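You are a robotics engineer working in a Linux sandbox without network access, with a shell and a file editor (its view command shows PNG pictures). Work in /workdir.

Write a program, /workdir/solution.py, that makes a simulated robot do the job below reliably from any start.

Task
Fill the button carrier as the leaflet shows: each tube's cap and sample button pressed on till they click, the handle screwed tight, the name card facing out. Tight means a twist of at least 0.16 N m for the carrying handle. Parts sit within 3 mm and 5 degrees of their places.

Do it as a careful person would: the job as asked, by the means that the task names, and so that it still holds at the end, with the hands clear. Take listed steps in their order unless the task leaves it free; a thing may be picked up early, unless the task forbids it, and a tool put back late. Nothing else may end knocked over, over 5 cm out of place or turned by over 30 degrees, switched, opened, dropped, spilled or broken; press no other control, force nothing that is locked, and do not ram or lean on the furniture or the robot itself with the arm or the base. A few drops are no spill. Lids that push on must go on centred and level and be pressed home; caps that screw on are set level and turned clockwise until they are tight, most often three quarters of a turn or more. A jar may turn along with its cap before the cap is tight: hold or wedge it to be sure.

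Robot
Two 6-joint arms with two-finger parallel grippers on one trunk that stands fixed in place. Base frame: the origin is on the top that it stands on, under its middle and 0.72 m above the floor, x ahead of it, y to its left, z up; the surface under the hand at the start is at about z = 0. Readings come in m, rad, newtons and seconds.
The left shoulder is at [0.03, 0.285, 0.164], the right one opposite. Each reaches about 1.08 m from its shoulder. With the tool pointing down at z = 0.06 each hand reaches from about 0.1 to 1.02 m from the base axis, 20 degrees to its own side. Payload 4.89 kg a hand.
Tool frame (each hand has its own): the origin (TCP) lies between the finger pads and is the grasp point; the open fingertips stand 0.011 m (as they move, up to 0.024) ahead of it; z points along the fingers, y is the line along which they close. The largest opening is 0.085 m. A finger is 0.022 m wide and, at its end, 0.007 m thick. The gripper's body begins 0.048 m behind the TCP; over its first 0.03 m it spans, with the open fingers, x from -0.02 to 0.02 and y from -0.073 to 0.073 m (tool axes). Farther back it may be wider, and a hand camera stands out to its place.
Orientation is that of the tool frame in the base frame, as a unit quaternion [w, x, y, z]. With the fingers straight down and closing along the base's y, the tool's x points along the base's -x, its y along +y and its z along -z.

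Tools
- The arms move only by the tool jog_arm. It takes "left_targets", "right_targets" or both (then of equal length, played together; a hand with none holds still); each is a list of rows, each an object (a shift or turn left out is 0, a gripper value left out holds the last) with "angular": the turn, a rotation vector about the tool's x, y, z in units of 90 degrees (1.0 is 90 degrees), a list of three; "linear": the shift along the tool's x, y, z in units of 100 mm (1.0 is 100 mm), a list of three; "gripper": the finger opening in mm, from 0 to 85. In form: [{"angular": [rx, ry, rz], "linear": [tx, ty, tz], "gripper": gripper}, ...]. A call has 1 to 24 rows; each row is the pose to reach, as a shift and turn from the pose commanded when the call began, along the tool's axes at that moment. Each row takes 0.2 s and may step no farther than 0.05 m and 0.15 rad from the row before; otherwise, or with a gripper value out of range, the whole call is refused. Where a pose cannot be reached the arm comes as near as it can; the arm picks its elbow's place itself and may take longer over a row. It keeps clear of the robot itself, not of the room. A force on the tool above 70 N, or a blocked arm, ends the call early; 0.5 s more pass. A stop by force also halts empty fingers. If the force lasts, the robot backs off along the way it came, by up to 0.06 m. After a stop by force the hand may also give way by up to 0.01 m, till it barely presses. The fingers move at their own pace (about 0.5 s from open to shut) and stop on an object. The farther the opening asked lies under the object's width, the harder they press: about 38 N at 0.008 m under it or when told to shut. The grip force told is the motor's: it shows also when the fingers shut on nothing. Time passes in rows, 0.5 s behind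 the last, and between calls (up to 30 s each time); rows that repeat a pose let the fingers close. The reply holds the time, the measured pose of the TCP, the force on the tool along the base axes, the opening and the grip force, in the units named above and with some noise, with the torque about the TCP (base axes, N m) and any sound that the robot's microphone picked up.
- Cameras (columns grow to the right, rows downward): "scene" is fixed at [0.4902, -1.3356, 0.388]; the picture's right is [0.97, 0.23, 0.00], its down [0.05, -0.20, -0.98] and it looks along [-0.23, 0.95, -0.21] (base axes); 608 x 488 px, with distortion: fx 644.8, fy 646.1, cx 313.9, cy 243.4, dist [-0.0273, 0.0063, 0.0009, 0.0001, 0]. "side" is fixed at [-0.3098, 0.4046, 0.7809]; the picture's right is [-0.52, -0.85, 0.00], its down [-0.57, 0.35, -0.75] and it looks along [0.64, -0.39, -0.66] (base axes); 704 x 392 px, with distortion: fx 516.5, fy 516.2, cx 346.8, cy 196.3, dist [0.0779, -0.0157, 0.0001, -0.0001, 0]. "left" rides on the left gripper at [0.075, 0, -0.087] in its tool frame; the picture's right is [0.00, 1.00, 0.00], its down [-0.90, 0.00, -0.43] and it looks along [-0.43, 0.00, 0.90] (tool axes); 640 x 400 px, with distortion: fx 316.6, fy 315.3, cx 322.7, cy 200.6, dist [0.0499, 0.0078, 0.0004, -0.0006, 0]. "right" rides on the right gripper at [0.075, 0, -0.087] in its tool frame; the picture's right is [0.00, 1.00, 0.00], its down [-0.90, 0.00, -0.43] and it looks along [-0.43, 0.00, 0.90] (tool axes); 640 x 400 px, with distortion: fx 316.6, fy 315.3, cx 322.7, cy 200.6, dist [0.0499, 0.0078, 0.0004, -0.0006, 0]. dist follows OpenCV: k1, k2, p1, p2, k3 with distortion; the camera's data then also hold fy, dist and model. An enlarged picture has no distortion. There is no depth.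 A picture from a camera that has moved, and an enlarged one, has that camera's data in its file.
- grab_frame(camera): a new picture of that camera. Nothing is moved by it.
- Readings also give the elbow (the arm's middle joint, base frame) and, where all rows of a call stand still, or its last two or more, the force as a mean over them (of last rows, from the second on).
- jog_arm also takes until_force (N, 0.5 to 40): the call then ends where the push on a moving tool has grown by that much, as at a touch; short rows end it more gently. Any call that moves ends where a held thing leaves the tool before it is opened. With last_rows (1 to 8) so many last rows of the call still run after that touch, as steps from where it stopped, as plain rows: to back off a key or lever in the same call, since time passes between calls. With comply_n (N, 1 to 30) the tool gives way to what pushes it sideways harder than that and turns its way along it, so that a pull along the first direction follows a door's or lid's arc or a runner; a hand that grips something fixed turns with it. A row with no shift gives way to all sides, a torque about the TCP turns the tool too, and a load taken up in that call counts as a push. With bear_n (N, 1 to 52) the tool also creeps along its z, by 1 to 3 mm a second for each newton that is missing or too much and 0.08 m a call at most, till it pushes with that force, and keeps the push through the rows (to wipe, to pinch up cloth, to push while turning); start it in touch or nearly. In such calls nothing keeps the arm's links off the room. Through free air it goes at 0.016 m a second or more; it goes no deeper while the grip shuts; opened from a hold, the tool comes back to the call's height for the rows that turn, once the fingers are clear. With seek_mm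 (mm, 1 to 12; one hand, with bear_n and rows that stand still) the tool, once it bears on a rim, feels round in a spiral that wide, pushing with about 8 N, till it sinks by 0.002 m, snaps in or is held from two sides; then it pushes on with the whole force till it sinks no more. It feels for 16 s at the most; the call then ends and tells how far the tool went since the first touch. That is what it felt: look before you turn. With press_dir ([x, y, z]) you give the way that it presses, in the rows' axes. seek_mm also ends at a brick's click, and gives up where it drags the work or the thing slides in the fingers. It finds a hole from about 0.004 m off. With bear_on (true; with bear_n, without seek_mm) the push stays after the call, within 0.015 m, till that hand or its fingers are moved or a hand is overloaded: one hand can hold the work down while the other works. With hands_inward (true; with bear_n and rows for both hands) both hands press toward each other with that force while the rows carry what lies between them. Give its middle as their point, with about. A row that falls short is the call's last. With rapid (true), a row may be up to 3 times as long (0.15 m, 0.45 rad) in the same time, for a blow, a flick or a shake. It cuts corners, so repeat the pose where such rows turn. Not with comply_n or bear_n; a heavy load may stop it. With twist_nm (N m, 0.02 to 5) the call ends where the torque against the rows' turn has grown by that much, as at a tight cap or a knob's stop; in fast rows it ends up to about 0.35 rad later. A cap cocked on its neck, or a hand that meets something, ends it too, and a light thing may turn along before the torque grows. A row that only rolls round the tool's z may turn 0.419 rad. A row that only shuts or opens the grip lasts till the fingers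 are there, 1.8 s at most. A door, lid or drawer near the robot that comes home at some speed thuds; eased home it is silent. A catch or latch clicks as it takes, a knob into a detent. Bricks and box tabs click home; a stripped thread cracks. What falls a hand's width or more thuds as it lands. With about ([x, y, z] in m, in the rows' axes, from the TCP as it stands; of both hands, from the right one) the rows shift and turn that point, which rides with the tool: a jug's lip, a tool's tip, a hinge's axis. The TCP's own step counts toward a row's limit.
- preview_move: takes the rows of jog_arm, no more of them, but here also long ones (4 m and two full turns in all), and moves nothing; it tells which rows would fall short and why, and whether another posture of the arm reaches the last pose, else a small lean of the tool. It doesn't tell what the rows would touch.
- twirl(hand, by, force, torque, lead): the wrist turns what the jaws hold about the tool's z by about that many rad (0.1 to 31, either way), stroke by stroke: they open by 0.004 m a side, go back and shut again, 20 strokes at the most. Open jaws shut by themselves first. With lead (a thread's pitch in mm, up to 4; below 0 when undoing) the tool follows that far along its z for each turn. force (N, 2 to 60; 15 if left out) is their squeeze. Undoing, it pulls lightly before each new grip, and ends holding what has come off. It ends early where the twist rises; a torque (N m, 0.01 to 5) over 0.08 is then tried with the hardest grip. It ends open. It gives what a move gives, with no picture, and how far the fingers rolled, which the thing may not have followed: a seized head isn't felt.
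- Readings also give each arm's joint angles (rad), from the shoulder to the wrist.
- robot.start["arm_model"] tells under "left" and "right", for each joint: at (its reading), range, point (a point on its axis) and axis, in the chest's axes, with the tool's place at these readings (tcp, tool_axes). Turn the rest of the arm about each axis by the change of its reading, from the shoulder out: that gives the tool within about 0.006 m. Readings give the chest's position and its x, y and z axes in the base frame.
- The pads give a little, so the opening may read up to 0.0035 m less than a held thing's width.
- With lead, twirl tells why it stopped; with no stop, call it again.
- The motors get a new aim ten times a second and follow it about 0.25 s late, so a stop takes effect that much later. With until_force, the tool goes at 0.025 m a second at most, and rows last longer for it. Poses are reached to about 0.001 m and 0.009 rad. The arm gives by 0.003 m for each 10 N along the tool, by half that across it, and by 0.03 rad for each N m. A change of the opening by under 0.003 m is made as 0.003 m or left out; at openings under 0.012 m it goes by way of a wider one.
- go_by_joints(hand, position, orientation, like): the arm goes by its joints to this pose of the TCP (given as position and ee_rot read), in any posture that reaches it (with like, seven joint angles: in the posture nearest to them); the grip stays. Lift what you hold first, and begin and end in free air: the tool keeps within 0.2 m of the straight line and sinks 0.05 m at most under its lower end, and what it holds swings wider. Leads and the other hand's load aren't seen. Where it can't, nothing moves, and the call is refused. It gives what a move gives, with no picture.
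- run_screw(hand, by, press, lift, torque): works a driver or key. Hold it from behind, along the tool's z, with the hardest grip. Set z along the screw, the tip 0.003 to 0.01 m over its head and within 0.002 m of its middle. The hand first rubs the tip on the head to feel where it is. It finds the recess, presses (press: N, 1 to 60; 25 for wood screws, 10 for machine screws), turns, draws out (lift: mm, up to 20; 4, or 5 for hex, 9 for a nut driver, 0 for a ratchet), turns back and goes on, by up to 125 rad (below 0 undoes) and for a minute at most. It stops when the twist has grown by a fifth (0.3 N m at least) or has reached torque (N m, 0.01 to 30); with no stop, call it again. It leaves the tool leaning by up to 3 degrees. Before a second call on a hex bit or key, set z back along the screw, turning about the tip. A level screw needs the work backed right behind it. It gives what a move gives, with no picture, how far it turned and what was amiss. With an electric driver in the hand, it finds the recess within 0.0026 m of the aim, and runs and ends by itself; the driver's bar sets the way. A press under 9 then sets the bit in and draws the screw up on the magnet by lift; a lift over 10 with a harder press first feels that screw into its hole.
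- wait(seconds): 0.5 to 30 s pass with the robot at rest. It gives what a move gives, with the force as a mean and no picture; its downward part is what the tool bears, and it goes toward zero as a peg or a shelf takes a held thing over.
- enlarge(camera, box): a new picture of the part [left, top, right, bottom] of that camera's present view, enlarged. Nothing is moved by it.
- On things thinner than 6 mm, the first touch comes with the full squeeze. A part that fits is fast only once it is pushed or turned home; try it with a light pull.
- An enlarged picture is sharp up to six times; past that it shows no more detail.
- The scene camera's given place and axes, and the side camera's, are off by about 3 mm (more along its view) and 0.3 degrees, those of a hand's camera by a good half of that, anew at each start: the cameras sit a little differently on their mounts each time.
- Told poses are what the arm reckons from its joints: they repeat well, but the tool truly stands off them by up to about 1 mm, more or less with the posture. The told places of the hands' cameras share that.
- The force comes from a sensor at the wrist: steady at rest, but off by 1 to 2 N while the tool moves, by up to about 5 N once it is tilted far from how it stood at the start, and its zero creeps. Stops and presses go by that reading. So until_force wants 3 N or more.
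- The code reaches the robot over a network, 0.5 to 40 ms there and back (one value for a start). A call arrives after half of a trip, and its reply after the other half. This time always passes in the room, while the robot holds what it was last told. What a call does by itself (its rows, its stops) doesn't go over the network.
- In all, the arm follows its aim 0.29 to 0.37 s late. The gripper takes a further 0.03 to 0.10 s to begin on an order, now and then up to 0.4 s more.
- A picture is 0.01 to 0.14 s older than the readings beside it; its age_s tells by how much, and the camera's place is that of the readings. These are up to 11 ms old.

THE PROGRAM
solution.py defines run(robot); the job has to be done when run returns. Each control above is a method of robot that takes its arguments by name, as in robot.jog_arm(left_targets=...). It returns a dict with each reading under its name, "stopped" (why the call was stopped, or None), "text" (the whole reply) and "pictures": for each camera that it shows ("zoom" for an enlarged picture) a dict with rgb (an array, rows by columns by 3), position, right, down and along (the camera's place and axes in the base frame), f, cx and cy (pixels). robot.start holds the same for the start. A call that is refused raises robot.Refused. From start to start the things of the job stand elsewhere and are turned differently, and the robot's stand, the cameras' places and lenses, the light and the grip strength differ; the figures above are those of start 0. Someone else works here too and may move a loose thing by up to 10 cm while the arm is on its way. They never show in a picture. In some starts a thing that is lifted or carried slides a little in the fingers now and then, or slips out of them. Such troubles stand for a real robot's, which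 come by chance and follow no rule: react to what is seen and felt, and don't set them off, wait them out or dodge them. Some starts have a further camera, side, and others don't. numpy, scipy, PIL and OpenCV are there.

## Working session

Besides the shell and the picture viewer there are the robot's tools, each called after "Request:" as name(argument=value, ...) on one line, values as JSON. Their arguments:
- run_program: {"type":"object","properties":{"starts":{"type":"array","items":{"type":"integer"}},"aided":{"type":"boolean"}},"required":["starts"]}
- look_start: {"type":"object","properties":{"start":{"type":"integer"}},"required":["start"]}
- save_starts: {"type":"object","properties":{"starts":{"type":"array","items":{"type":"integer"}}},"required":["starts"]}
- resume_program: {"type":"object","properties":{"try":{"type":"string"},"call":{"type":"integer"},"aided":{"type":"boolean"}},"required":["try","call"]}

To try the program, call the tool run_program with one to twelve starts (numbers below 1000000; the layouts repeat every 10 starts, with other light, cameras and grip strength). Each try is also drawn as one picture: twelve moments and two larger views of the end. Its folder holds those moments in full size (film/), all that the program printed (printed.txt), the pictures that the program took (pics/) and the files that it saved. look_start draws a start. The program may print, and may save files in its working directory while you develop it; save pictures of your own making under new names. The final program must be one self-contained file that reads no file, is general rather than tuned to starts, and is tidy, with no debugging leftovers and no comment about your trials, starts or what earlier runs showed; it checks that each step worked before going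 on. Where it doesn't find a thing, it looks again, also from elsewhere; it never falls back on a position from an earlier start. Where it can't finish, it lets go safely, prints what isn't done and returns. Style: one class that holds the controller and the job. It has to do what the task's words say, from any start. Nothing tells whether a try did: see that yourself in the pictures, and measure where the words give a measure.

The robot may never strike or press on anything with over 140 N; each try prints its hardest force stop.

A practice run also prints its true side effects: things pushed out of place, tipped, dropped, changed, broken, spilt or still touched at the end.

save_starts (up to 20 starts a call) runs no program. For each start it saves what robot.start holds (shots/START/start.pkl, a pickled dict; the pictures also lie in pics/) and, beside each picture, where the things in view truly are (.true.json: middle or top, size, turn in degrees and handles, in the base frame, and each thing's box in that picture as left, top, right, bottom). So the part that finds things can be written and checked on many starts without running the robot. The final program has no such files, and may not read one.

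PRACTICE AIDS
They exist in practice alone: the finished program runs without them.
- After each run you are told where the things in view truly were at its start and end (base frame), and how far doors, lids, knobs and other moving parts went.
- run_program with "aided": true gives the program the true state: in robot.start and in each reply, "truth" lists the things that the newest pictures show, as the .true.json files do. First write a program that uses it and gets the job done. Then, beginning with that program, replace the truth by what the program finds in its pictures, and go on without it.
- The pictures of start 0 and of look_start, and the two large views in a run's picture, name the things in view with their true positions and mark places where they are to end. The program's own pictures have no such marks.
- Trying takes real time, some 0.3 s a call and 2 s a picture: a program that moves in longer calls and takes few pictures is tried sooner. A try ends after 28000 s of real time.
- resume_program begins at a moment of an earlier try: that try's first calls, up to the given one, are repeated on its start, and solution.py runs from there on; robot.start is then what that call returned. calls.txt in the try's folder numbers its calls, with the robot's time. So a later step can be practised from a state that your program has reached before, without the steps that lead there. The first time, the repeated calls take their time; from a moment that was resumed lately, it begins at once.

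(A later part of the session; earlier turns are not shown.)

```bash
cd /workdir; cat src/35_fallen.py src/40_parts.py
```

```text
# ---------------------------------------------------------------- finding what has fallen

# The cylinders that make up each round part, its plainest one first: radius, depth under the part's top, length, what it
# looks like, the end of the part that has to face the camera for it to show (1 the top, -1 the foot, 0 either), and its weight.
PIECES = {"tube": [(0.0147, 0.02, 0.022, "part", 0, 0.5), (0.0131, 0.0021, 0.0039, "white", 0, 0.6),
                   (0.0145, 0.004, 0.091, "any", 0, 0.35), (0.0112, 0.044, 0.047, "part", 0, 0.25)],
          "cap": [(0.018, 0.001, 0.018, "part", 0, 0.75), (0.0027, 0.001, 0, "any", 1, 0.25), (0.0162, 0.019, 0, "any", -1, 0.25)],
          "button": [(0.011, 0.0012, 0.0051, "part", 0, 0.75), (0.0085, 0, 0, "part", 1, 0.25), (0.0025, 0.0065, 0.0065, "part", -1, 0.25)],
          "handle": [(0.0157, 0.0035, 0.0175, "part", 0, 0.5), (0.004, 0.026, 0.092, "steel", 0, 0.46), (0.007, 0.12, 0.021, "steel", 0, 0.2)]}
# The tilts in degrees at which a part most often comes to rest.
RESTING = {"tube": (0, 90, 180), "cap": (0, 90, 180), "button": (0, 32, 90, 180), "handle": (0, 86)}
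HEIGHTS = np.arange(0.002, 0.175, 0.004)


def heart_depth(kind):
    """How deep under a part's top the middle of its plainest piece lies."""
    return np.dot(PIECES[kind][0][1:3], [1, 0.5])


def is_like(rgb, part):
    return is_coloured(rgb, part.colour) if part.colour else is_dark_wood(rgb) if part.kind == "handle" else is_white(rgb)


def stray_rays(view, part):
    """For each patch that looks like the part: points on the line of sight to it, from the table upward."""
    mask = cv2.morphologyEx(np.uint8(is_like(view.rgb, part)), cv2.MORPH_OPEN, np.ones((3, 3)))
    _, _, stats, middles = cv2.connectedComponentsWithStats(mask)
    rays = []
    for area, middle in zip(stats[1:, cv2.CC_STAT_AREA], middles[1:]):
        flat = cv2.undistortPoints(middle[None, None], view.lens, view.dist)[0, 0]
        sight = view.axes @ np.r_[flat, 1]
        depths = (HEIGHTS - view.eye[2]) / min(sight[2], -1e-3)
        if sight[2] < -0.4 and 7e-5 < area * (depths[0] / view.lens[0, 0]) ** 2 < 0.008:
            rays.append(view.eye + depths[:, None] * sight)
    return rays


def likely_hearts(views, part, places):
    """Those of the places at which the views agree most on a patch of the part's colour and size."""
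    radius, filled = PIECES[part.kind][0][0], 0
    for view in views:
        mask, size = is_like(view.rgb, part), radius * view.lens[0, 0] / norm(places.mean(0) - view.eye)
        blobs = ring_share(mask, 0, 0.8 * size) - 0.5 * ring_share(mask, 1.5 * size, 2 * size)
        pixels = np.int32(np.clip(project(view, places), 0, np.array(mask.shape[::-1]) - 1))
        filled = filled + blobs[pixels[:, 1], pixels[:, 0]] * in_picture(view, places)
    hearts = []
    for _ in range(24):
        hearts.append(places[filled.argmax()])
        filled = np.where(norm(places - hearts[-1], axis=1) < 0.6 * radius, 0, filled)
    return np.array(hearts)


def rate_poses(views, part, hearts, ups, gap):
    """How well the views show a round part in each of these poses."""
    scores = np.zeros((len(views), len(hearts)))
    for (score, view), (radius, depth, wall, looks, end, weight) in itertools.product(zip(scores, views), PIECES[part.kind]):
        tops = hearts + (heart_depth(part.kind) - depth) * ups
        pixel = norm(tops[0] - view.eye) / view.lens[0, 0]
        outline = round_outline(view, tops, radius, wall, ups, 8 if wall > 0.04 else 24)
        clear, inside = edge_rating(view, outline, min(max(gap, 1.6 * pixel), radius / 2))
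        if looks != "any":
            clear = (0.2 + 0.8 * clear) * (is_like(inside, part) if looks == "part" else {"white": is_white, "steel": is_steel}[looks](inside))
        score += weight * clear.mean(1) * (end * (ups * (view.eye - tops)).sum(1) >= 0)
    return np.sqrt(scores).mean(0) ** 2


def at_rest(ups, kind):
    """The nearest directions in which the top of a resting part faces."""
    tilts = np.radians(RESTING[kind])
    tilt = tilts[np.abs(np.arccos(np.clip(ups[:, 2:], -1, 1)) - tilts).argmin(1), None]
    return np.sin(tilt) * unit(ups * [1, 1, 0]) + np.cos(tilt) * Z


def fit_fallen(views, part, near, taken, nests):
    """The top and the axes of a round part that lies in any pose near a point, and how well it shows there.

    It keeps out of the solids that are taken, but for nests: places of its top where it may have come to stand upright.
    """
    def is_free(hearts):
        return (distance_to(hearts, taken) > 0.65 * core) | (norm(hearts[:, None] - nests, axis=-1).min(1) < 0.007)

    def rate(hearts, ups):
        resting = norm(at_rest(ups, part.kind) - ups, axis=1) < 1e-6
        return rate_poses(views, part, hearts, ups, gap) * (1 + 0.1 * resting) * is_free(hearts)

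    random, depth = np.random.default_rng(0), heart_depth(part.kind)
    core, nests = min(depth, ROUND[part.kind].radius), np.array(nests) - depth * Z
    lever = max(ROUND[part.kind].radius, ROUND[part.kind].height / 2.5)
    places = (grid_on(at(near, 0), 0.08, 0.004)[:, :, None] + HEIGHTS[:, None] * Z).reshape(-1, 3)
    hearts = np.repeat(likely_hearts(views, part, places[is_free(places)]), 250, 0)
    ups = np.vstack([unit(random.normal(size=hearts.shape)), [Z] * len(nests)])
    hearts = np.vstack([hearts, nests])
    for gap, count in ((0.006, 120), (0.003, 60), (0.0015, 30), (0.0008, 15), (0.0005, 10)):
        best = np.argsort(-rate(hearts, ups))[:count]
        hearts, ups = np.vstack([hearts[best]] * 2), np.vstack([ups[best], -ups[best]])
        score = rate(hearts, ups)
        for step in range(30):
            shift, lean = gap * random.normal(size=(2, 2 * count, 3)) * random.random((2, 2 * count, 1)) ** 2
            leaned = unit(ups + lean / lever)
            tried = hearts + shift, at_rest(leaned, part.kind) if step % 2 and gap < 0.003 else leaned
            rating = rate(*tried)
            better = rating > score
            hearts[better], ups[better], score[better] = tried[0][better], tried[1][better], rating[better]
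    heart, up = hearts[score.argmax()], ups[score.argmax()]
    return heart + depth * up, turn(Z, np.arctan2(up[1], up[0])) @ turn(Y, np.arccos(up[2])), score.max()


def refit_fallen(view, part):
    """The top of a fallen round part, more exactly from one close view; None if it isn't there any more."""
    up, shifts = part.axes[:, 2], grid_on(np.zeros(3), 0.004, 0.00025).reshape(-1, 3)
    score = rate_poses([view], part, part.top - heart_depth(part.kind) * up + shifts, up + 0 * shifts, 0.0005)
    refit_fallen.last = score.max(), np.median(score)
    return part.top + shifts[score.argmax()] if score.max() > 1.3 * np.median(score) + 0.03 else None


# ---------------------------------------------------------------- holding the parts

HOLDER = np.array([-0.083, 0.0, 0.0])
# A part's width, the opening that takes it, the opening that lets it go, how deep under its top it is gripped, how far the
# fingertips reach past that point, the height of its top in the carrier, and that height while its place is looked at.
HOLD = {
    "tube": SimpleNamespace(width=0.029, open=0.045, loose=0.045, depth=0.016, inset=0.016, seated=0.103, hover=0.15),
    "cap": SimpleNamespace(width=0.037, open=0.053, loose=0.053, depth=0.0085, inset=0.0075, seated=0.11, hover=0.175),
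    "button": SimpleNamespace(width=0.023, open=0.039, loose=0.039, depth=0.003, inset=0.0065, seated=0.1172, hover=0.18),
    "handle": SimpleNamespace(width=0.032, open=0.048, loose=0.048, depth=0.011, inset=0.013, seated=0.17, hover=0.215),
    "card": SimpleNamespace(width=0.002, open=0.013, loose=0.006, depth=0.007, inset=0.006, seated=0.059, hover=0.1)}
# For a fallen part: how deep under its top it can be gripped, how far the fingers may reach under that point,
# and the tilts in degrees at which it can be put down, the most useful first.
FALLEN = {"tube": SimpleNamespace(depths=(0.016, 0.048, 0.08), reaches=(0.01,), rests=(0, 90)),
          "cap": SimpleNamespace(depths=(0.0095,), reaches=(0.008, 0.014), rests=(0, 90, 180)),
          "button": SimpleNamespace(depths=(0.0038,), reaches=(0.003, 0.007), rests=(30, 60, 68, 180)),
          "handle": SimpleNamespace(depths=(0.012,), reaches=(0.01,), rests=(90,)),
          "card": SimpleNamespace(depths=(), reaches=(), rests=(0,))}
LIFT, SQUEEZE, RACK_TOP = 0.05, 0.007, 0.018
LEVELS = np.array([-0.026, -0.016, -0.008, 0, 0.01, 0.02, 0.032, 0.046, 0.062, 0.08, 0.1, 0.115, 0.13, 0.17])
YAWS = [turn(Z, yaw) for yaw in np.radians(np.arange(0, 360, 15))]


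def part_solids(kind, top, axes):
    if kind == "card":
        return [solid(top - CARD_HALF[2] * axes[:, 2], CARD_HALF, axes=axes)]
    shape = ROUND[kind]
    pieces = [(shape.radius, 0.024), (0.0075, shape.height)] if kind == "handle" else [(shape.radius, shape.height)]
    return [solid(top - length / 2 * axes[:, 2], (0, 0, length / 2), radius, axes=axes) for radius, length in pieces]


def stand_solids(kind, top, axes):
    """What a part stands in at the start."""
    if kind == "card":
        return [solid(at(top, 0.011), (0.006, 0.046, 0.011), axes=axes),
                solid(at(top + PLATE_AT * axes[:, 1], 0), (*PLATE_HALF, PLATE_TOP), axes=axes)]
    return {"tube": [solid(at(top, 0), (0.033, 0.033, RACK_TOP), axes=axes)], "cap": [], "handle": [upright(top, 0.018, 0.035)],
            "button": [solid(at(top, 0), (0.023, 0.018, 0.008), axes=axes), upright(top, 0.007, 0.018)]}[kind]


def part_balls(kind):
    """A part as balls (x, y, z, radius) from the middle of its top."""
    ring = [axes[:2, 0] for axes in YAWS[::3]]
    return np.array({
        "tube": [(0, 0, -d, 0.0145) for d in np.linspace(0.012, 0.08, 7)] + [(*(0.0095 * v), -0.09, 0.005) for v in ring],
        "cap": [(*(0.0135 * v), -d, 0.005) for v in ring for d in (0.005, 0.014)],
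        "button": [(*(0.0085 * v), -0.003, 0.003) for v in ring] + [(0, 0, -0.009, 0.004)],
        "handle": [(0, 0, -0.012, 0.017)] + [(0, 0, -d, 0.0075) for d in np.linspace(0.03, 0.134, 10)],
        "card": [(0, y, -d, 0.002) for y in np.linspace(-0.04, 0.04, 8) for d in (0.002, 0.025, 0.048)]}[kind])


def grasps(kind):
    """Ways to hold a part that let it be set in its place, the best first.

    Each has a cost, the TCP and the tool's axes from the middle of the part's top, and the way up.
    """
    hold, ways = HOLD[kind], []
    if kind == "card":
        # The card is held near an end, so that the gripper's knuckles pass between two caps.
        choices = [(yaw, tilt, (0.034 * end - 0.0008 * tilt * np.sign(yaw)) * Y, hold.inset)
                   for yaw, tilt, end in itertools.product((90, -90), (0, 3, -3, 6, -6, 9, -9, 12, -12), (1, -1))]
        choices = [choice for choice in choices if norm(choice[2]) < 0.04]
    else:
        choices = [(0, tilt, back * np.sign(tilt) * X, hold.inset) for tilt in (0, 12, -12, 24, -24, 36, -36, 45, -45)
                   for back in ((0, 0.005) if kind == "cap" and tilt else (0,))]
        choices += [(0, tilt, 0 * X, 0.006) for tilt in (46, -46, 55, -55) if kind == "handle"]
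    for yaw, tilt, aside, inset in choices:
        axes = pointing_down(*np.radians([yaw, tilt]))
        raised = 0.008 * abs(axes[2, 0]) * (kind in ("cap", "button"))
        tcp = aside + (raised - hold.depth) * Z - (tip_of(hold.width) - inset) * axes[:, 2]
        cost = abs(tilt) / 30 + (kind != "card") * (0.3 * (tilt < 0) + 80 * norm(aside))
        ways.append(SimpleNamespace(cost=cost, tcp=tcp, axes=axes, up=-axes[:, 2] if kind == "cap" else Z))
    return sorted(ways, key=lambda way: way.cost)


def makeshift_grasps(part):
    """Ways to take a fallen round part as it lies, with the lowest edge of the fingers under the point that they grip."""
    ways, balls = [], gripper_balls(HOLD[part.kind].open)
    for axes, tilt, depth, reach in itertools.product((part.axes, part.axes @ YAWS[12]), np.radians(np.arange(-60, 61, 15)),
                                                      FALLEN[part.kind].depths, FALLEN[part.kind].reaches):
        tool = pointing_down(np.arctan2(-axes[0, 1], axes[1, 1]), tilt)
        tcp = tool @ [0.011 * np.clip(tilt / 0.4, -1, 1), 0, -tip_of(HOLD[part.kind].width)] - reach * Z - depth * axes[:, 2]
        if np.all(distance_to(tcp + balls[:, :3] @ tool.T, part_solids(part.kind, 0 * Z, axes)) > balls[:, 3] + 0.003):
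            ways.append(SimpleNamespace(cost=0.5 * abs(tilt) + 0.005 / reach + 5 * depth, tcp=tcp @ axes, axes=axes.T @ tool, up=Z))
    return sorted(ways, key=lambda way: way.cost)


def tool_for(grasp, top, axes):
    """The pose of the tool when a part that is held so has this pose."""
    return top + axes @ grasp.tcp, axes @ grasp.axes


TIGHT = 0.16
COLOURED = ("tube", "cap", "button")
# For setting a part in: from how far over its place it goes slowly, the force that ends its way, how near it then is,
# and at how many of the spots round its place it is tried.
ENTRY = {"tube": (0.028, 12, 0.014, 9), "cap": (0.018, 6, 0.0035, 9), "button": (0.012, 5, 0.005, 9),
         "handle": (0.02, 6, 0.009, 25), "card": (0.018, 3, 0.006, 9)}
TRIES = sorted(grid_on(np.zeros(3), 2, 1).reshape(-1, 3) * [0.002, 0.0016, 0], key=norm)
# Where each kind of thing is looked for at first: the middle and the half sizes of an area.
ZONES = {"tube": (np.array([0.3, 0.28, 0]), 0.28), "cap": (np.array([0.17, -0.28, 0]), (0.19, 0.25)),
         "button": (np.array([0.25, -0.3, 0]), (0.15, 0.28)), "handle": (np.array([0.1, 0.2, 0]), 0.25),
         "card": (np.array([0.1, 0.28, 0]), 0.2), "carrier": (np.array([0.2, 0, 0]), 0.15), "leaflet": (np.array([0.36, -0.33, 0]), 0.2)}
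# Where the hands' cameras stand for the first look round, and the tools' tilt there in degrees.
POSTS = {"right": [((0.3, -0.25, 0.48), 18), ((0.2, 0.0, 0.5), 35), ((0.26, -0.36, 0.48), 20)],
         "left": [((0.54, 0.26, 0.45), 50), ((0.33, 0.2, 0.46), 25)]}
# The part of the table on which a fallen thing is looked for, and the places that are looked at for it.
TABLE = solid((0.2, 0, 0), (0.42, 0.65, 0.01))
LOOKOUTS = [np.array([x, y, 0]) for x, y in ((0.25, 0), (0.3, 0.3), (0.22, -0.28), (0.02, -0.18), (0.02, 0.2), (0.48, 0.05), (0.3, -0.5))]
```

```bash
cd /workdir; cat src/50_motion.py
```

```text
# ---------------------------------------------------------------- the controller and the job

class CarrierJob:
    def __init__(self, robot):
        self.robot = robot
        self.state = robot.start
        self.random = np.random.default_rng(0)
        self.things = {}
        self.parts = {(kind, colour): SimpleNamespace(kind=kind, colour=colour, name=f"{colour or ''} {kind}".strip(), top=None,
                                                      axes=np.eye(3), home=None, face=-1, not_at=[], doubted=False,
                                                      fallen=False, placed=False, done=False)
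                      for kind in HOLD for colour in (COLOURS if kind in COLOURED else [None])}
        self.carrier = None
        self.layout = None
        self.clicked = False
        self.wall = 0.58
        self.floor = 0.17
        self.held = {hand: None for hand in HANDS}
        self.barred = {hand: [] for hand in HANDS}
        self.gains = {hand: np.ones(3) for hand in HANDS}
        self.correction = {hand: np.zeros(6) for hand in HANDS}
        self.cameras = {}
        for hand in HANDS:
            view, (tcp, axes) = make_view(robot.start["pictures"][hand]), self.pose(hand)
            view.eye, view.axes = (view.eye - tcp) @ axes, axes.T @ view.axes
            self.cameras[hand] = view

    # -- readings

    def call(self, control, **arguments):
        reply = getattr(self.robot, control)(**arguments)
        if "left_position" in reply:
            self.state = reply
        self.clicked |= any(sound in str(reply.get("heard")) for sound in ("snap", "click"))
        return reply

    def pose(self, hand):
        w, x, y, z = self.state[hand + "_ee_rot"]
        return np.array(self.state[hand + "_position"]), Rotation.from_quat([x, y, z, w]).as_matrix()

    def joints(self, hand):
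        return np.delete(self.state[hand + "_joint angles"], 2)

    def width(self, hand):
        return self.state[hand + "_grip_width"]

    def force(self, hand):
        return np.array(self.state[hand + "_ft_force"])

    # -- keeping clear

    def obstacles(self, ignore=()):
        return [s for name, solids in self.things.items() if name not in ignore for s in solids]

    def shoulder_room(self, hand, swings):
        """The least room that the shoulder has on its way from here to each of these angles."""
        now = self.joints(hand)[0]
        steps = now + np.arange(-120, 121) * 0.04
        centres, radii = link_balls(forward(hand, np.c_[steps, np.zeros((len(steps), 5))])[2][1:2], 0.02)
        room = (distance_to(centres, self.obstacles(["leaflet"])) - radii).min(1) - 0.002
        room = np.where(room >= room[120] - 0.001, np.maximum(room, 0.001), room)
        return np.interp(swings, steps, np.r_[np.minimum.accumulate(room[120::-1])[:0:-1], np.minimum.accumulate(room[120:])])

    def spare(self, hand, q, width=None, loaded=True, ignore=(), others=None):
        """For rows of joint angles: the room left beyond the least that has to be kept.

        There is a row of results for each posture of the other arm in others, if that is given.
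        """
        q = np.atleast_2d(q)
        postures = [self.joints(OTHER[hand])] if others is None else others
        result = np.full((len(postures), len(q)), -1.0)
        good = joints_allowed(np.nan_to_num(q, nan=9))
        if good.any():
            tcp, axes, links = forward(hand, q[good])
            load = self.held[hand].balls if loaded and self.held[hand] else np.empty((0, 4))
            balls = np.vstack([load, gripper_balls(self.width(hand) if width is None else width)])
            tool = tcp[:, None] + balls[:, :3] @ axes.transpose(0, 2, 1)
            arm, arm_radii = link_balls(links[2:])
            wrist, wrist_radii = link_balls(links[5:])
            body, radii = np.concatenate([tool, arm], 1), np.r_[balls[:, 3], arm_radii + 0.002]
            front, front_radii = np.concatenate([tool, wrist], 1), np.r_[balls[:, 3], wrist_radii]
            gaps = [distance_to(body, self.obstacles(ignore)) - radii - 0.002,
                    distance_to(body, POST) - radii - 0.006 * (np.arange(len(radii)) >= len(load)),
                    distance_to(front, FEET) - front_radii,
                    self.wall - body[..., 1] - radii - 0.012,
                    4 * (front[..., 2] - front_radii - self.floor),
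                    link_distance(tool, links[4]) - balls[:, 3] - 0.03]
            gaps += [link_distance(front, link) - front_radii - keep for link, keep in zip(links, (0.03, 0.038, 0.037))]
            own = np.min([g.min(1) for g in gaps], 0)
            for row, posture in zip(result, postures):
                row[good] = np.minimum(own, (distance_to(body, arm_solids(OTHER[hand], posture)) - radii).min(1) - 0.026)
            result[:, good] = np.where(self.shoulder_room(hand, q[good, 0]) > 0, result[:, good], -1)
        return result[0] if others is None else result

    def route(self, hand, goal, keep):
        """Joint angles from here to goal with clear straight stretches between them, or None."""
        ends = np.array([self.joints(hand), goal])
        at_ends = self.spare(hand, ends)
        if at_ends[1] < 0:
            return None

        def clear(a, b):
            q = np.linspace(a, b, int(np.abs(b - a) @ LEVER / 0.015) + 2)
            away = np.abs(q[:, None] - ends) @ LEVER
            return np.all(self.spare(hand, q) >= np.minimum(keep, (at_ends - 0.001 + 0.05 * away).min(1)))

        if clear(*ends):
            return ends
        tcp, axes, _ = forward(hand, ends)
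        outward = unit((tcp - FOOT * MIRROR[hand]) * [1, 1, 0])
        near = np.vstack([inverse(hand, tcp + up * Z + out * outward - back * axes[:, :, 2], axes)
                          for up in (0.0, 0.05, 0.1, 0.2) for out, back in ((0, 0), (0.05, 0), (0.12, 0), (0, 0.06))])
        loose = self.random.uniform([ends[:, 0].min() - 0.5, -0.8, 0.6, 0, 0, 0], [ends[:, 0].max() + 0.5, 0.6, 2.3, 0, 0, 0], (300, 6))
        mix = ends[0] + self.random.random((len(loose), 1)) * (ends[1] - ends[0])
        loose[:, 3] = loose[:, 1] + loose[:, 2] - (mix[:, 1] + mix[:, 2] - mix[:, 3])
        loose[:, 4:] = mix[:, 4:]
        near, loose = near[self.spare(hand, near) > keep / 2], loose[self.spare(hand, loose) > keep + 0.01]
        nodes = np.vstack([ends, near, loose[:40]])
        cost = norm((nodes[:, None] - nodes) * LEVER, axis=-1) + 0.05
        checked = set()
        for _ in range(200):
            length, before = dijkstra(cost, indices=0, return_predecessors=True)
            if not np.isfinite(length[1]):
                return None
            path = [1]
            while path[0] != 0:
                path.insert(0, before[path[0]])
            for a, b in zip(path, path[1:]):
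                if (a, b) not in checked and not clear(nodes[a], nodes[b]):
                    cost[a, b] = cost[b, a] = 0
                    break
                checked.add((a, b))
            else:
                return nodes[path]
        return None

    def low_way(self, hand, goal, up):
        """Poses that lift the held part just clear and bring it to goal low over bare table, where a fall does least harm."""
        now, (tcp, tool), load, cell = self.joints(hand), self.pose(hand), self.held[hand].balls, 0.012
        rises = tcp + np.arange(0.006, LIFT, 0.002)[:, None] * up
        start, end = rises[np.argmax(self.spare(hand, inverse(hand, rises, tool)) > 0.004)], forward(hand, goal)[0][0]
        length, ahead = norm((end - start)[:2]), unit((end - start) * [1, 1, 0] + 1e-6 * X)
        angle = np.abs(goal - now).sum() + 1e-6
        count = int(max(length / cell, angle / 0.25)) + 1
        steps = np.arange(-7, count + 8)
        share = np.clip(steps / count, 0, 1)
        heights = np.sort(np.r_[start[2] + LEVELS, end[2]])
        points = (at(start, 0) + (share * length + (steps - share * count) * cell)[:, None, None, None] * ahead
                  + cell * np.arange(-10, 11)[:, None, None] * np.cross(Z, ahead) + heights[:, None] * Z)
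        axes = forward(hand, now + share[:, None] * (goal - now))[1]
        room = np.array([self.spare(hand, inverse(hand, layer.reshape(-1, 3), a)).reshape(layer.shape[:2]) for layer, a in zip(points, axes)])
        first, last = (7, 10, np.searchsorted(heights, start[2])), (7 + count, 10, np.searchsorted(heights, end[2]))
        keep = np.minimum(0.005, np.min([max(room[c], 0) - 0.001 + 0.1 * norm(points - points[c], axis=-1) for c in (first, last)], 0))
        fall = points[..., 2] + (load[:, :3] @ axes[:, 2].T - load[:, 3:]).min(0)[:, None, None]
        crowd = np.exp(-distance_to(points[:, :, :1] * [1, 1, 0], self.obstacles() + POST + FEET) / 0.03)
        risk = 1 + 50 * fall * (1 + 2 * crowd) + 1500 * np.maximum(0.015 - room, 0)
        cells = cheapest_way(points, np.where((room > keep) & (fall > 0.004), risk, np.inf), first, last)
        if cells is None:
            return None
        turned = np.r_[0, np.cumsum(Rotation.from_matrix(axes[1:] @ axes[:-1].transpose(0, 2, 1)).magnitude() + 1e-9)]
        rows = paced(np.vstack([np.r_[tcp, 0], np.c_[points[cells], turned[cells[0]]]]))
        axes = forward(hand, now + np.interp(rows[:, 3], turned, share)[:, None] * (goal - now))[1]
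        return list(zip(rows[:, :3], axes))

    def parking(self, hand):
        """Where this arm is and where else it can wait."""
        return np.vstack([self.joints(hand), PARKED[self.spare(hand, PARKED, others=[PARKED[1]])[0] > 0.015]])

    # -- moving

    def jog(self, hand, poses, opening=None, **options):
        """One jog through poses given in the base frame; False if it is stopped or falls short."""
        tcp, axes = self.pose(hand)
        rows = [{"linear": (10 * (p - tcp) @ axes).tolist(),
                 "angular": (Rotation.from_matrix(axes.T @ r).as_rotvec() * 2 / np.pi).tolist()} for p, r in poses]
        if opening is not None:
            rows = [dict(row, gripper=1000 * opening) for row in rows]
        reply = self.call("jog_arm", **{hand + "_targets": rows}, **options)
        if "out of reach" in reply["text"] and norm(self.pose(hand)[0] - poses[-1][0]) > 0.002:
            self.barred[hand].append(self.joints(hand))
            return False
        return not reply["stopped"]

    def follow(self, hand, poses, opening=None, **options):
        return all(self.jog(hand, poses[first:first + 22], opening, **options) for first in range(0, len(poses), 22))

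    def slide(self, hand, goal, goal_axes=None, step=0.025, **options):
        """A straight move of the tool."""
        tcp, axes = self.pose(hand)
        spin = np.zeros(3) if goal_axes is None else Rotation.from_matrix(goal_axes @ axes.T).as_rotvec()
        count = int(1.5 * max(norm(goal - tcp) / step, norm(spin) / 0.12)) + 1
        poses = [(tcp + t * (goal - tcp), turn(spin, t) @ axes) for t in eased(count)]
        return self.follow(hand, poses + poses[-1:], **options)

    def set_fingers(self, hand, opening):
        self.call("jog_arm", **{hand + "_targets": [{"gripper": 1000 * opening}] * 2})
        return self.width(hand)

    def travel(self, hand, path, opening=None):
        """Moves along a route."""
        rows = []
        for a, b in zip(path, path[1:]):
            tcp, axes, _ = forward(hand, np.linspace(a, b, 21))
            spin = Rotation.from_matrix(axes[1:] @ axes[:-1].transpose(0, 2, 1)).magnitude()
            count = int(30 * max(norm(np.diff(tcp, axis=0), axis=1).max() / 0.042, spin.max() / 0.125)) + 1
            rows += [a + t * (b - a) for t in eased(count)] + [b]
        tcp, axes, _ = forward(hand, np.array(rows))
        return self.follow(hand, list(zip(tcp, axes)), opening) and norm(self.pose(hand)[0] - tcp[-1]) < 0.01

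    def go(self, hand, goal):
        for keep in (0.015, 0.004):
            path = self.route(hand, goal, keep)
            if path is not None:
                return self.travel(hand, path)
        return False

    def make_way(self, hand, q, **model):
        """Moves the other arm aside, if need be, so that this one has room in all these postures."""
        other = OTHER[hand]
        places = self.parking(other)
        room = np.minimum(self.spare(hand, q, others=places, **model).min(1), 0.05)
        gap = [(distance_to(link_balls(forward(hand, q)[2][4:])[0], arm_solids(other, place))).min() for place in places]
        merit = room + 0.1 * np.minimum(gap, 0.22) - 0.002 * np.abs(places - places[0]) @ LEVER
        for i in np.argsort(-merit):
            if room[i] < 0:
                break
            if i == 0 or self.go(other, places[i]):
                return True
        return False

    # -- looking

    def snap(self, hand, box=None):
        if box is None:
            picture = self.call("grab_frame", camera=hand)["pictures"][hand]
        else:
            picture = self.call("enlarge", camera=hand, box=box)["pictures"]["zoom"]
        return corrected(make_view(picture, self.gains[hand]), self.correction[hand])

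    def snap_at(self, hand, point, radius):
        """An enlarged picture of what lies within radius of the point."""
        tcp, axes = self.pose(hand)
        camera, point = self.cameras[hand], (point - tcp) @ axes
        size = np.array(camera.rgb.shape[1::-1])
        depth = (point - camera.eye) @ camera.axes[:, 2]
        half = size / size[1] * np.clip(camera.lens[0, 0] * radius / depth, size[1] / 10, size[1] / 2)
        middle = np.clip(project(camera, point), half, size - half)
        return self.snap(hand, [int(round(v)) for v in np.r_[middle - half, middle + half]])

    def look_at(self, hand, target, distance, facing=-Z, spread=0.03, ignore=()):
        """Brings the hand's camera to where nothing hides the target; False if there is no such place."""
        axes = np.array([pointing_down(yaw, tilt) for yaw in np.radians(np.arange(0, 360, 15))
                         for tilt in np.radians(np.arange(-25, 60, 10))])
        sight = axes @ SIGHT
        eyes = target - distance * sight
        q = inverse(hand, eyes - axes @ CAMERA_AT, axes)
        spare = self.spare(hand, q)
        cost = 2 * norm(sight - facing, axis=1) + 0.5 * norm((q - self.joints(hand)) * LEVER, axis=1) + 10 * np.maximum(0.04 - spare, 0)
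        corners = target + spread * np.array([X, -X, Y, -Y])
        lines = eyes[:, None, None] + np.linspace(0.05, 0.9, 20)[:, None, None] * (corners - eyes[:, None, None])
        cost += 1.5 * (distance_to(lines, self.obstacles(ignore)).min(1) <= 0).mean(1)
        tried = 0
        for i in sorted(np.flatnonzero(spare > 0.012), key=lambda i: cost[i]):
            blinds = arm_solids(hand, q[i])[:7] + arm_solids(OTHER[hand], self.joints(OTHER[hand])) + POST
            if distance_to(lines[i], blinds).min() > 0.001:
                if self.go(hand, q[i]):
                    return True
                tried += 1
                if tried == 3:
                    break
        return False

    def stand_at(self, hand, eye, yaw, tilt):
        """Brings the hand's camera to this place; the angles are the tool's, in degrees."""
        axes = pointing_down(*np.radians([yaw, tilt]))
        q = inverse(hand, eye - axes @ CAMERA_AT, axes)[0]
        return self.spare(hand, q)[0] > 0.005 and self.go(hand, q)

    def calibrate(self, hand, shots):
        """Finds how the camera sits on its mount from pictures of the open fingers, given with the tool's poses."""
        def scene(shift):
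            return [(corrected(view, np.r_[shift, 0, 0, 0]), finger_outline(*pose, 0.085)) for view, pose in shots]

        shift, share = fit_outlines(scene, np.zeros(3), black_edge, (0.005, 0.002, 0.0015))
        if share > 0.5:
            self.correction[hand][:3] += shift
        return share > 0.5
```

```bash
cd /workdir; sed -n 1,340p src/60_job.py
```

```text
    # -- what is where

    def note(self, part, top, axes=np.eye(3)):
        part.top, part.axes = top, axes
        self.things[part.name] = part_solids(part.kind, top, axes)

    def note_carrier(self, place):
        self.carrier = place
        self.things["carrier"] = [solid(at(place, CARRIER_TOP / 2), np.r_[CARRIER_HALF, CARRIER_TOP / 2], axes=turn(Z, place[2]))]
        for part in self.parts.values():
            if part.placed:
                self.note(part, self.seat(part), turn(Z, place[2]))

    def seat(self, part):
        """Where the top of a part belongs."""
        offset = HOLES[self.layout.index(part.colour)] if part.colour else HOLDER * (part.kind == "card")
        return at(self.carrier, HOLD[part.kind].seated) + turn(Z, self.carrier[2]) @ offset

    def detect(self, part, view, near, half):
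        """The pose in which the view shows a part that is still to be fitted, within half of near; or None."""
        if part.kind == "card":
            return find_card(view, near, half)
        tops = find_round(view, part.kind, part.colour, at(near, ROUND[part.kind].top), half)
        wrong = part.not_at + [p.top for p in self.parts.values() if p.kind != part.kind and p.top is not None]
        tops = [top for top in tops if all(norm((top - other)[:2]) > 0.015 for other in wrong)]
        if part.kind == "tube":
            index = list(COLOURS).index(part.colour)
            votes = [label_votes(view, top) for top in tops]
            tops = [top for top, vote in zip(tops, votes) if vote[index] > max(0.35, np.delete(vote, index).max())]
        return (tops[0], np.eye(3)) if tops else None

    def take_in(self, view, parts):
        """Notes those of the parts that the view shows, and gives the others."""
        missing = []
        for part in parts:
            near, half = ZONES[part.kind] if part.top is None else (part.top, 0.13)
            pose = self.detect(part, view, near, half)
            if pose is None:
                missing.append(part)
            else:
                self.note(part, *pose)
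                part.home = pose
        for part in parts:
            if part.home:
                self.note_stand(part)
        return missing

    def note_stand(self, part):
        """Notes a part's piece of what it stands in; a rack or a strip runs toward its nearest fellow."""
        top, axes = part.home
        ways = [p.home[0] - top for p in self.parts.values() if p.kind == part.kind and p.home and p is not part]
        if ways:
            axes = turn(Z, np.arctan2(*min(ways, key=norm)[1::-1]))
        self.things[part.name + "'s stand"] = stand_solids(part.kind, top, axes)

    def nearest_hands(self, point):
        return sorted(HANDS, key=lambda hand: norm(self.pose(hand)[0] - point) + bool(self.held[hand]))

    def views_of(self, target, distance=0.38):
        """Pictures of a place from one side after another."""
        for facing, hand in itertools.product((-Z - 0.2 * X, -Z + 0.4 * Y, -Z - 0.4 * Y, -Z - 0.6 * X), self.nearest_hands(target)):
            if self.look_at(hand, target, distance, unit(facing)):
                yield self.snap(hand)

    def search(self, part):
        """Looks for a part round where it was last seen, and notes where its fellows are as well."""
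        if not part.fallen:
            fellows = [p for p in self.parts.values()
                       if p.kind == part.kind and p.top is not None and not (p.placed or p.fallen or p is part)]
            for view in self.views_of(at(ZONES[part.kind][0] if part.top is None else part.top, 0.03)):
                self.take_in(view, fellows)
                if not self.take_in(view, [part]):
                    return
        if part.top is None or not (self.locate_card if part.kind == "card" else self.locate)(part):
            raise RuntimeError(f"the {part.name} is not to be seen")

    def close_views(self, part, point):
        """Enlarged pictures of where a part may lie, from three sides if there is room."""
        views, size = [], ROUND[part.kind].height
        for hand, axes in itertools.product(self.nearest_hands(point), YAWS[::8]):
            if len(views) < 3 and self.look_at(hand, point, 0.25 + 0.55 * size, unit(0.65 * axes[:, 0] - Z), 0.015, [part.name]):
                view = self.snap_at(hand, point, 0.05 + 0.7 * size)
                views += [view] * all(norm(view.eye - other.eye) > 0.07 for other in views)
        return views

    def leads(self, part):
        """Points near which a fallen part may lie: under where it was last, then toward each unexplained patch of its colour."""
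        yield at(part.top, 0.05)
        alike = [p.name for p in self.parts.values() if p.colour == part.colour and p is not part]
        known = [s for name in alike + ["leaflet"] + ["carrier"] * (part.kind == "handle") for s in self.things.get(name, [])] + FEET + POST
        known.append(solid(at(self.seat(self.parts["card", None]), 0.012), (0.007, 0.046, 0.012), axes=turn(Z, self.carrier[2])))
        for target in [at(part.top, 0.02)] * 3 + LOOKOUTS:
            for hand in self.nearest_hands(target):
                if self.look_at(hand, target, 0.42, unit(0.5 * turn(Z, 2 * np.pi * self.random.random()) @ X - Z)):
                    points = [ray[7] for ray in stray_rays(self.snap(hand), part)
                              if distance_to(ray, known).min() > 0.002 and distance_to(ray[0], [TABLE]) == 0]
                    yield from sorted(points, key=lambda point: norm(point - part.top))[:2]
                    break

    def raise_hands(self, height):
        for hand in HANDS:
            if self.pose(hand)[0][2] < height:
                self.slide(hand, at(self.pose(hand)[0], height))

    def locate(self, part):
        """Finds a round part that has fallen, wherever and however it lies; False if it can't."""
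        part.fallen, self.floor, tried = True, 0.13 + 0.4 * ROUND[part.kind].height, []
        taken = [s for p in self.parts.values() if p is not part for s in self.things.get(p.name, [])] + self.things["carrier"]
        taken += [upright(self.carrier, 0.09, 0.08)] * (part.kind == "handle")
        nests = [self.seat(part) + 0.003 * Z, part.home[0]]
        try:
            self.raise_hands(self.floor + 0.03)
            for point in self.leads(part):
                if sum(norm((point - other)[:2]) < 0.03 for other in tried) > 1:
                    continue
                tried.append(point)
                for least in (0.25, 0.42):
                    views = self.close_views(part, point)
                    top, axes, score = fit_fallen(views, part, point, taken, nests) if len(views) > 2 else (point, DOWN, 0)
                    self.located = top, axes, score, len(views)
                    point = top - heart_depth(part.kind) * axes[:, 2]
                    if score < least:
                        break
                else:
                    balls = part_balls(part.kind)
                    lowest = top[2] + (balls[:, :3] @ axes[2] - balls[:, 3]).min()
                    self.note(part, top - lowest * Z * (lowest < 0.003), axes)
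                    return True
            self.things.pop(part.name, None)
            return False
        finally:
            self.floor = 0.0

    def locate_card(self, part):
        """Sees whether the card has dropped into its holder or back into its stand."""
        part.fallen = False
        self.raise_hands(0.2)
        for pose, hand in itertools.product(((self.seat(part), turn(Z, self.carrier[2])), part.home), self.nearest_hands(part.top)):
            with contextlib.suppress(RuntimeError):
                self.note(part, *self.view_card(hand, *pose, (-1, 1))[0])
                return True
        return False

    def search_carrier(self, first=()):
        near = ZONES["carrier"][0] if self.carrier is None else at(self.carrier, 0)
        for view in itertools.chain(first, self.views_of(near)):
            place = find_carrier(view, near, 0.15)
            if place is not None:
                if self.carrier is not None:
                    place[2] = self.carrier[2] + wrap(2 * (place[2] - self.carrier[2])) / 2
                return self.note_carrier(place)
        raise RuntimeError("the carrier is not to be seen")

    def tour(self, hand, posts):
        """Pictures from several posts, which also serve to calibrate the camera."""
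        shots = [(self.snap(hand), self.pose(hand)) for eye, tilt in posts if self.stand_at(hand, np.array(eye), 0, tilt)]
        if not shots or not self.calibrate(hand, shots):
            raise RuntimeError(f"the {hand} camera doesn't show the fingers where they should be")
        self.gains[hand] = white_balance([view for view, _ in shots])
        for view, _ in shots:
            view.rgb *= self.gains[hand]
        return [corrected(view, self.correction[hand]) for view, _ in shots]

    def read_leaflet(self, views):
        for view in itertools.chain(views, self.views_of(ZONES["leaflet"][0], 0.48)):
            found = find_leaflet(view)
            if found is None:
                continue
            foot, axes = found
            sheet = solid(foot + LEAFLET_HALF[0] * axes[:, 0], LEAFLET_HALF, rounding=0.003, axes=axes)
            behind = solid(at(foot + 2 * LEAFLET_HALF[0] * axes[:, 0], 0.13), (0.015, LEAFLET_HALF[1], 0.13), axes=axes @ turn(Y, np.pi / 2 - LEAFLET_LEAN))
            self.things["leaflet"] = [sheet, behind]
            self.layout = read_plan(view, foot + axes @ PLAN_AT, axes)
            if self.layout is None and self.look_at("right", foot + axes @ PLAN_AT, 0.4):
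                self.layout = read_plan(self.snap_at("right", foot + axes @ PLAN_AT, 0.07), foot + axes @ PLAN_AT, axes)
            if self.layout:
                return
        raise RuntimeError("the leaflet can't be read")

    def survey(self):
        """Finds everything from well above it."""
        self.things["leaflet"] = [solid((0.52, -0.35, 0.12), (0.18, 0.35, 0.15))]
        self.slide("right", at(self.pose("right")[0], 0.36))
        views = self.tour("right", POSTS["right"])
        for kind in ("button", "cap", "handle", "card"):
            missing = [part for part in self.parts.values() if part.kind == kind]
            for view in views:
                missing = self.take_in(view, missing)
        self.read_leaflet(views[::-1])
        self.search_carrier(views)
        if self.parts["handle", None].top is None:
            self.search(self.parts["handle", None])
        views = self.tour("left", POSTS["left"])
        self.wall = max(self.wall, *map(find_wall, views))
        missing = [part for part in self.parts.values() if part.top is None]
        for view in views:
            missing = self.take_in(view, missing)
        for part in missing:
            if part.top is None and part.kind != "card":
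                self.search(part)
        self.floor = 0.0

    # -- picking up and carrying

    def goals(self, part):
        """The poses in which a part may be set in its place."""
        turns = [turn(Z, self.carrier[2] + np.pi * (part.face > 0))] if part.kind == "card" else YAWS
        return [(self.seat(part), axes) for axes in turns]

    def options(self, hand, grasp, poses, rises, width, ignore, least=0.0):
        """For each pose of a part: the arm's joint angles with the tool raised so, and what its lack of room costs."""
        tcp, axes = map(np.array, zip(*(tool_for(grasp, *pose) for pose in poses)))
        q = np.array([inverse(hand, tcp + rise, axes) for rise in rises])
        places = self.parking(OTHER[hand])
        room = self.spare(hand, q.reshape(-1, 6), width, False, ignore, places).reshape(len(places), len(rises), -1).min(1).max(0)
        usable = (room > least) & (np.abs(q[0] - q[-1]).max(1) < 1)
        for posture in self.barred[hand]:
            usable &= (np.abs(q - posture) @ LEVER).min(0) > 0.06
        return q, np.where(usable, 60 * np.maximum(0.012 - room, 0), np.inf)

    def place_options(self, hand, grasp, part):
        hold = HOLD[part.kind]
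        poses = self.goals(part)
        rises = np.linspace(0 * Z, (hold.hover - hold.seated) * Z, 4)
        below = [p.name for p in self.parts.values() if p.colour == part.colour and part.colour]
        q, cost = self.options(hand, grasp, poses, rises, hold.loose, [part.name] + below, -0.002 * (part.kind == "card"))
        return poses, q, cost

    def rest_options(self, hand, grasp, part):
        """The same for putting a part down: a button on the empty rack, whose wood is kind to its pin, others on the bare table."""
        if part.kind == "card":
            return ([part.home], *self.options(hand, grasp, [part.home], (0 * Z, LIFT * Z), HOLD["card"].loose, [part.name, "card's stand"], -0.002))
        if part.kind == "button":
            holes = [p.home[0] for p in self.parts.values() if p.kind == "tube"]
            spots = [at((a + b) / 2, RACK_TOP) for a, b in itertools.combinations(holes, 2) if 0.085 < norm(a - b) < 0.11]
        else:
            points = grid_on(0.28 * X, (0.18, 0.42), 0.03).reshape(-1, 3)
            room = distance_to(points, self.obstacles([part.name]) + POST + FEET)
            spots = points[np.argsort(norm(points - part.top, axis=1) - 6 * np.minimum(room, 0.1))[:4]]
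        balls, poses, ranks = part_balls(part.kind), [], []
        for (rank, rest), sign in itertools.product(enumerate(FALLEN[part.kind].rests), (1, -1)):
            lean = turn(Y, sign * np.radians(rest))
            offset = at(-(balls[:, :3] @ lean.T).mean(0), (balls[:, 3] - balls[:, :3] @ lean[2]).max())
            if (lean @ grasp.axes)[2, 2] < -0.3 and (sign > 0 or rest % 180):
                poses += [(spot + yaw @ offset, yaw @ lean) for spot in spots for yaw in YAWS[::2]]
                ranks += [rank] * (len(poses) - len(ranks))
        if not poses:
            return [None], np.full((1, 1, 6), np.nan), np.array([np.inf])
        q, cost = self.options(hand, grasp, poses, (0 * Z, LIFT * Z, 0.015 * Z), HOLD[part.kind].loose, [part.name], -0.002)
        return poses, q, cost + 2 * np.array(ranks)

    def best_plan(self, part, ways, targets):
        """Chooses the hand and the grasp that have the most room at both ends of the way; None if none has room."""
        starts = [(part.top, part.axes @ axes) for axes in (YAWS[:1] if part.kind == "card" else YAWS)]
        best = SimpleNamespace(cost=np.inf)
        for grasp, hand in itertools.product(ways, HANDS):
            if best.cost < grasp.cost + 0.4 and hand == HANDS[0]:
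                break
            ups = np.array([axes @ grasp.up if axes[2, 2] > 0.99 else Z for _, axes in starts])
            pick, pick_cost = self.options(hand, grasp, starts, np.linspace(0 * ups, LIFT * ups, 4), HOLD[part.kind].open, [part.name])
            pick_cost += [6 * abs(axes[2] @ grasp.axes[:, 1]) for _, axes in starts]
            if np.isfinite(pick_cost).any():
                _, place, place_cost = targets(hand, grasp, part)
                moves = 0.3 * np.abs(pick[-1][:, None] - place[-1]) @ LEVER + 0.15 * (np.abs(pick[-1] - self.joints(hand)) @ LEVER)[:, None]
                cost = np.nan_to_num(grasp.cost + pick_cost[:, None] + place_cost + moves, nan=np.inf, posinf=np.inf)
                i, k = np.unravel_index(cost.argmin(), cost.shape)
                if cost[i, k] < best.cost:
                    best = SimpleNamespace(cost=cost[i, k], hand=hand, grasp=grasp, spin=YAWS[i], up=ups[i], direct=targets == self.place_options,
                                           postures=np.vstack([place[-1, k], pick[:, i]]))
        return best if best.cost < np.inf else None

    def plan(self, part):
        """How to bring a part to its place or, failing that, to where it lies better."""
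        plan = self.best_plan(part, grasps(part.kind), self.place_options) or self.best_plan(part, makeshift_grasps(part), self.rest_options)
        if plan is None:
            raise RuntimeError(f"no hand has room for the {part.name}")
        return plan

    def spot(self, hand, part):
        """The exact pose of a part that is near the hand and near where it was noted; or None."""
        if part.kind == "card":
            # From here the card shows only edge on, so its earlier measure stands unless it has moved.
            pose = fit_card(self.snap_at(hand, part.top, 0.08), part.top, part.axes)
            return (part.top, part.axes) if pose and norm(pose[0] - part.top) < 0.004 else pose
        if part.fallen:
            top = refit_fallen(self.snap_at(hand, part.top - heart_depth(part.kind) * part.axes[:, 2], 0.05), part)
        else:
            view = self.snap_at(hand, part.top, 0.05)
            pose = self.detect(part, view, part.top, 0.025)
            top = pose and fit_round(view, part.kind, pose[0])
        return None if top is None else (top, part.axes)

    def approach(self, part):
        """Brings a hand over a part, wherever that is by then."""
        for _ in range(5):
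            plan = self.plan(part)
            hand, opening = plan.hand, HOLD[part.kind].open
            if abs(self.width(hand) - opening) > 0.003:
                self.set_fingers(hand, opening)
            if not (self.make_way(hand, plan.postures, ignore=[part.name]) and self.go(hand, plan.postures[-1])):
                self.barred[hand].append(plan.postures[-1])
                continue
            expected, pose = part.top, self.spot(hand, part)
            if pose is None:
                self.search(part)
                if norm(part.top - expected) < 0.006 and part.fallen:
                    return plan
                if norm(part.top - expected) < 0.006:
                    part.not_at += [part.top] * part.doubted
                    part.doubted = True
                continue
            self.note(part, *pose)
            if norm(part.top - expected) < 0.008:
                return plan
        raise RuntimeError(f"no hand gets to the {part.name}")

    def pick(self, part):
        """Takes a part and brings it near where the plan, which is given back, wants it."""
        plan = self.approach(part)
        hand, hold, part_axes = plan.hand, HOLD[part.kind], part.axes @ plan.spin
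        tcp, axes = tool_for(plan.grasp, part.top, part_axes)
        self.go(hand, plan.postures[-1])
        if self.slide(hand, tcp + 0.9 * LIFT * plan.up, axes):
            self.slide(hand, tcp, axes, step=0.008, until_force=6)
        if norm(self.pose(hand)[0] - tcp) > 0.003:
            self.slide(hand, tcp + LIFT * plan.up)
            self.barred[hand].append(plan.postures[1])
            raise RuntimeError(f"something is in the way of the fingers at the {part.name}")
        self.set_fingers(hand, max(hold.width - SQUEEZE, 0))
        tcp, axes = self.pose(hand)
        self.take_hold(hand, part, part.top - axes[:, 1] * ((part.top - tcp) @ axes[:, 1]), part_axes)
        del self.things[part.name]
        self.check_grip(hand)
        way = self.low_way(hand, plan.postures[0], plan.up)
        if way is None:
            self.slide(hand, tcp + LIFT * plan.up, step=0.012)
        else:
            self.follow(hand, way + way[-1:])
        self.check_grip(hand)
```

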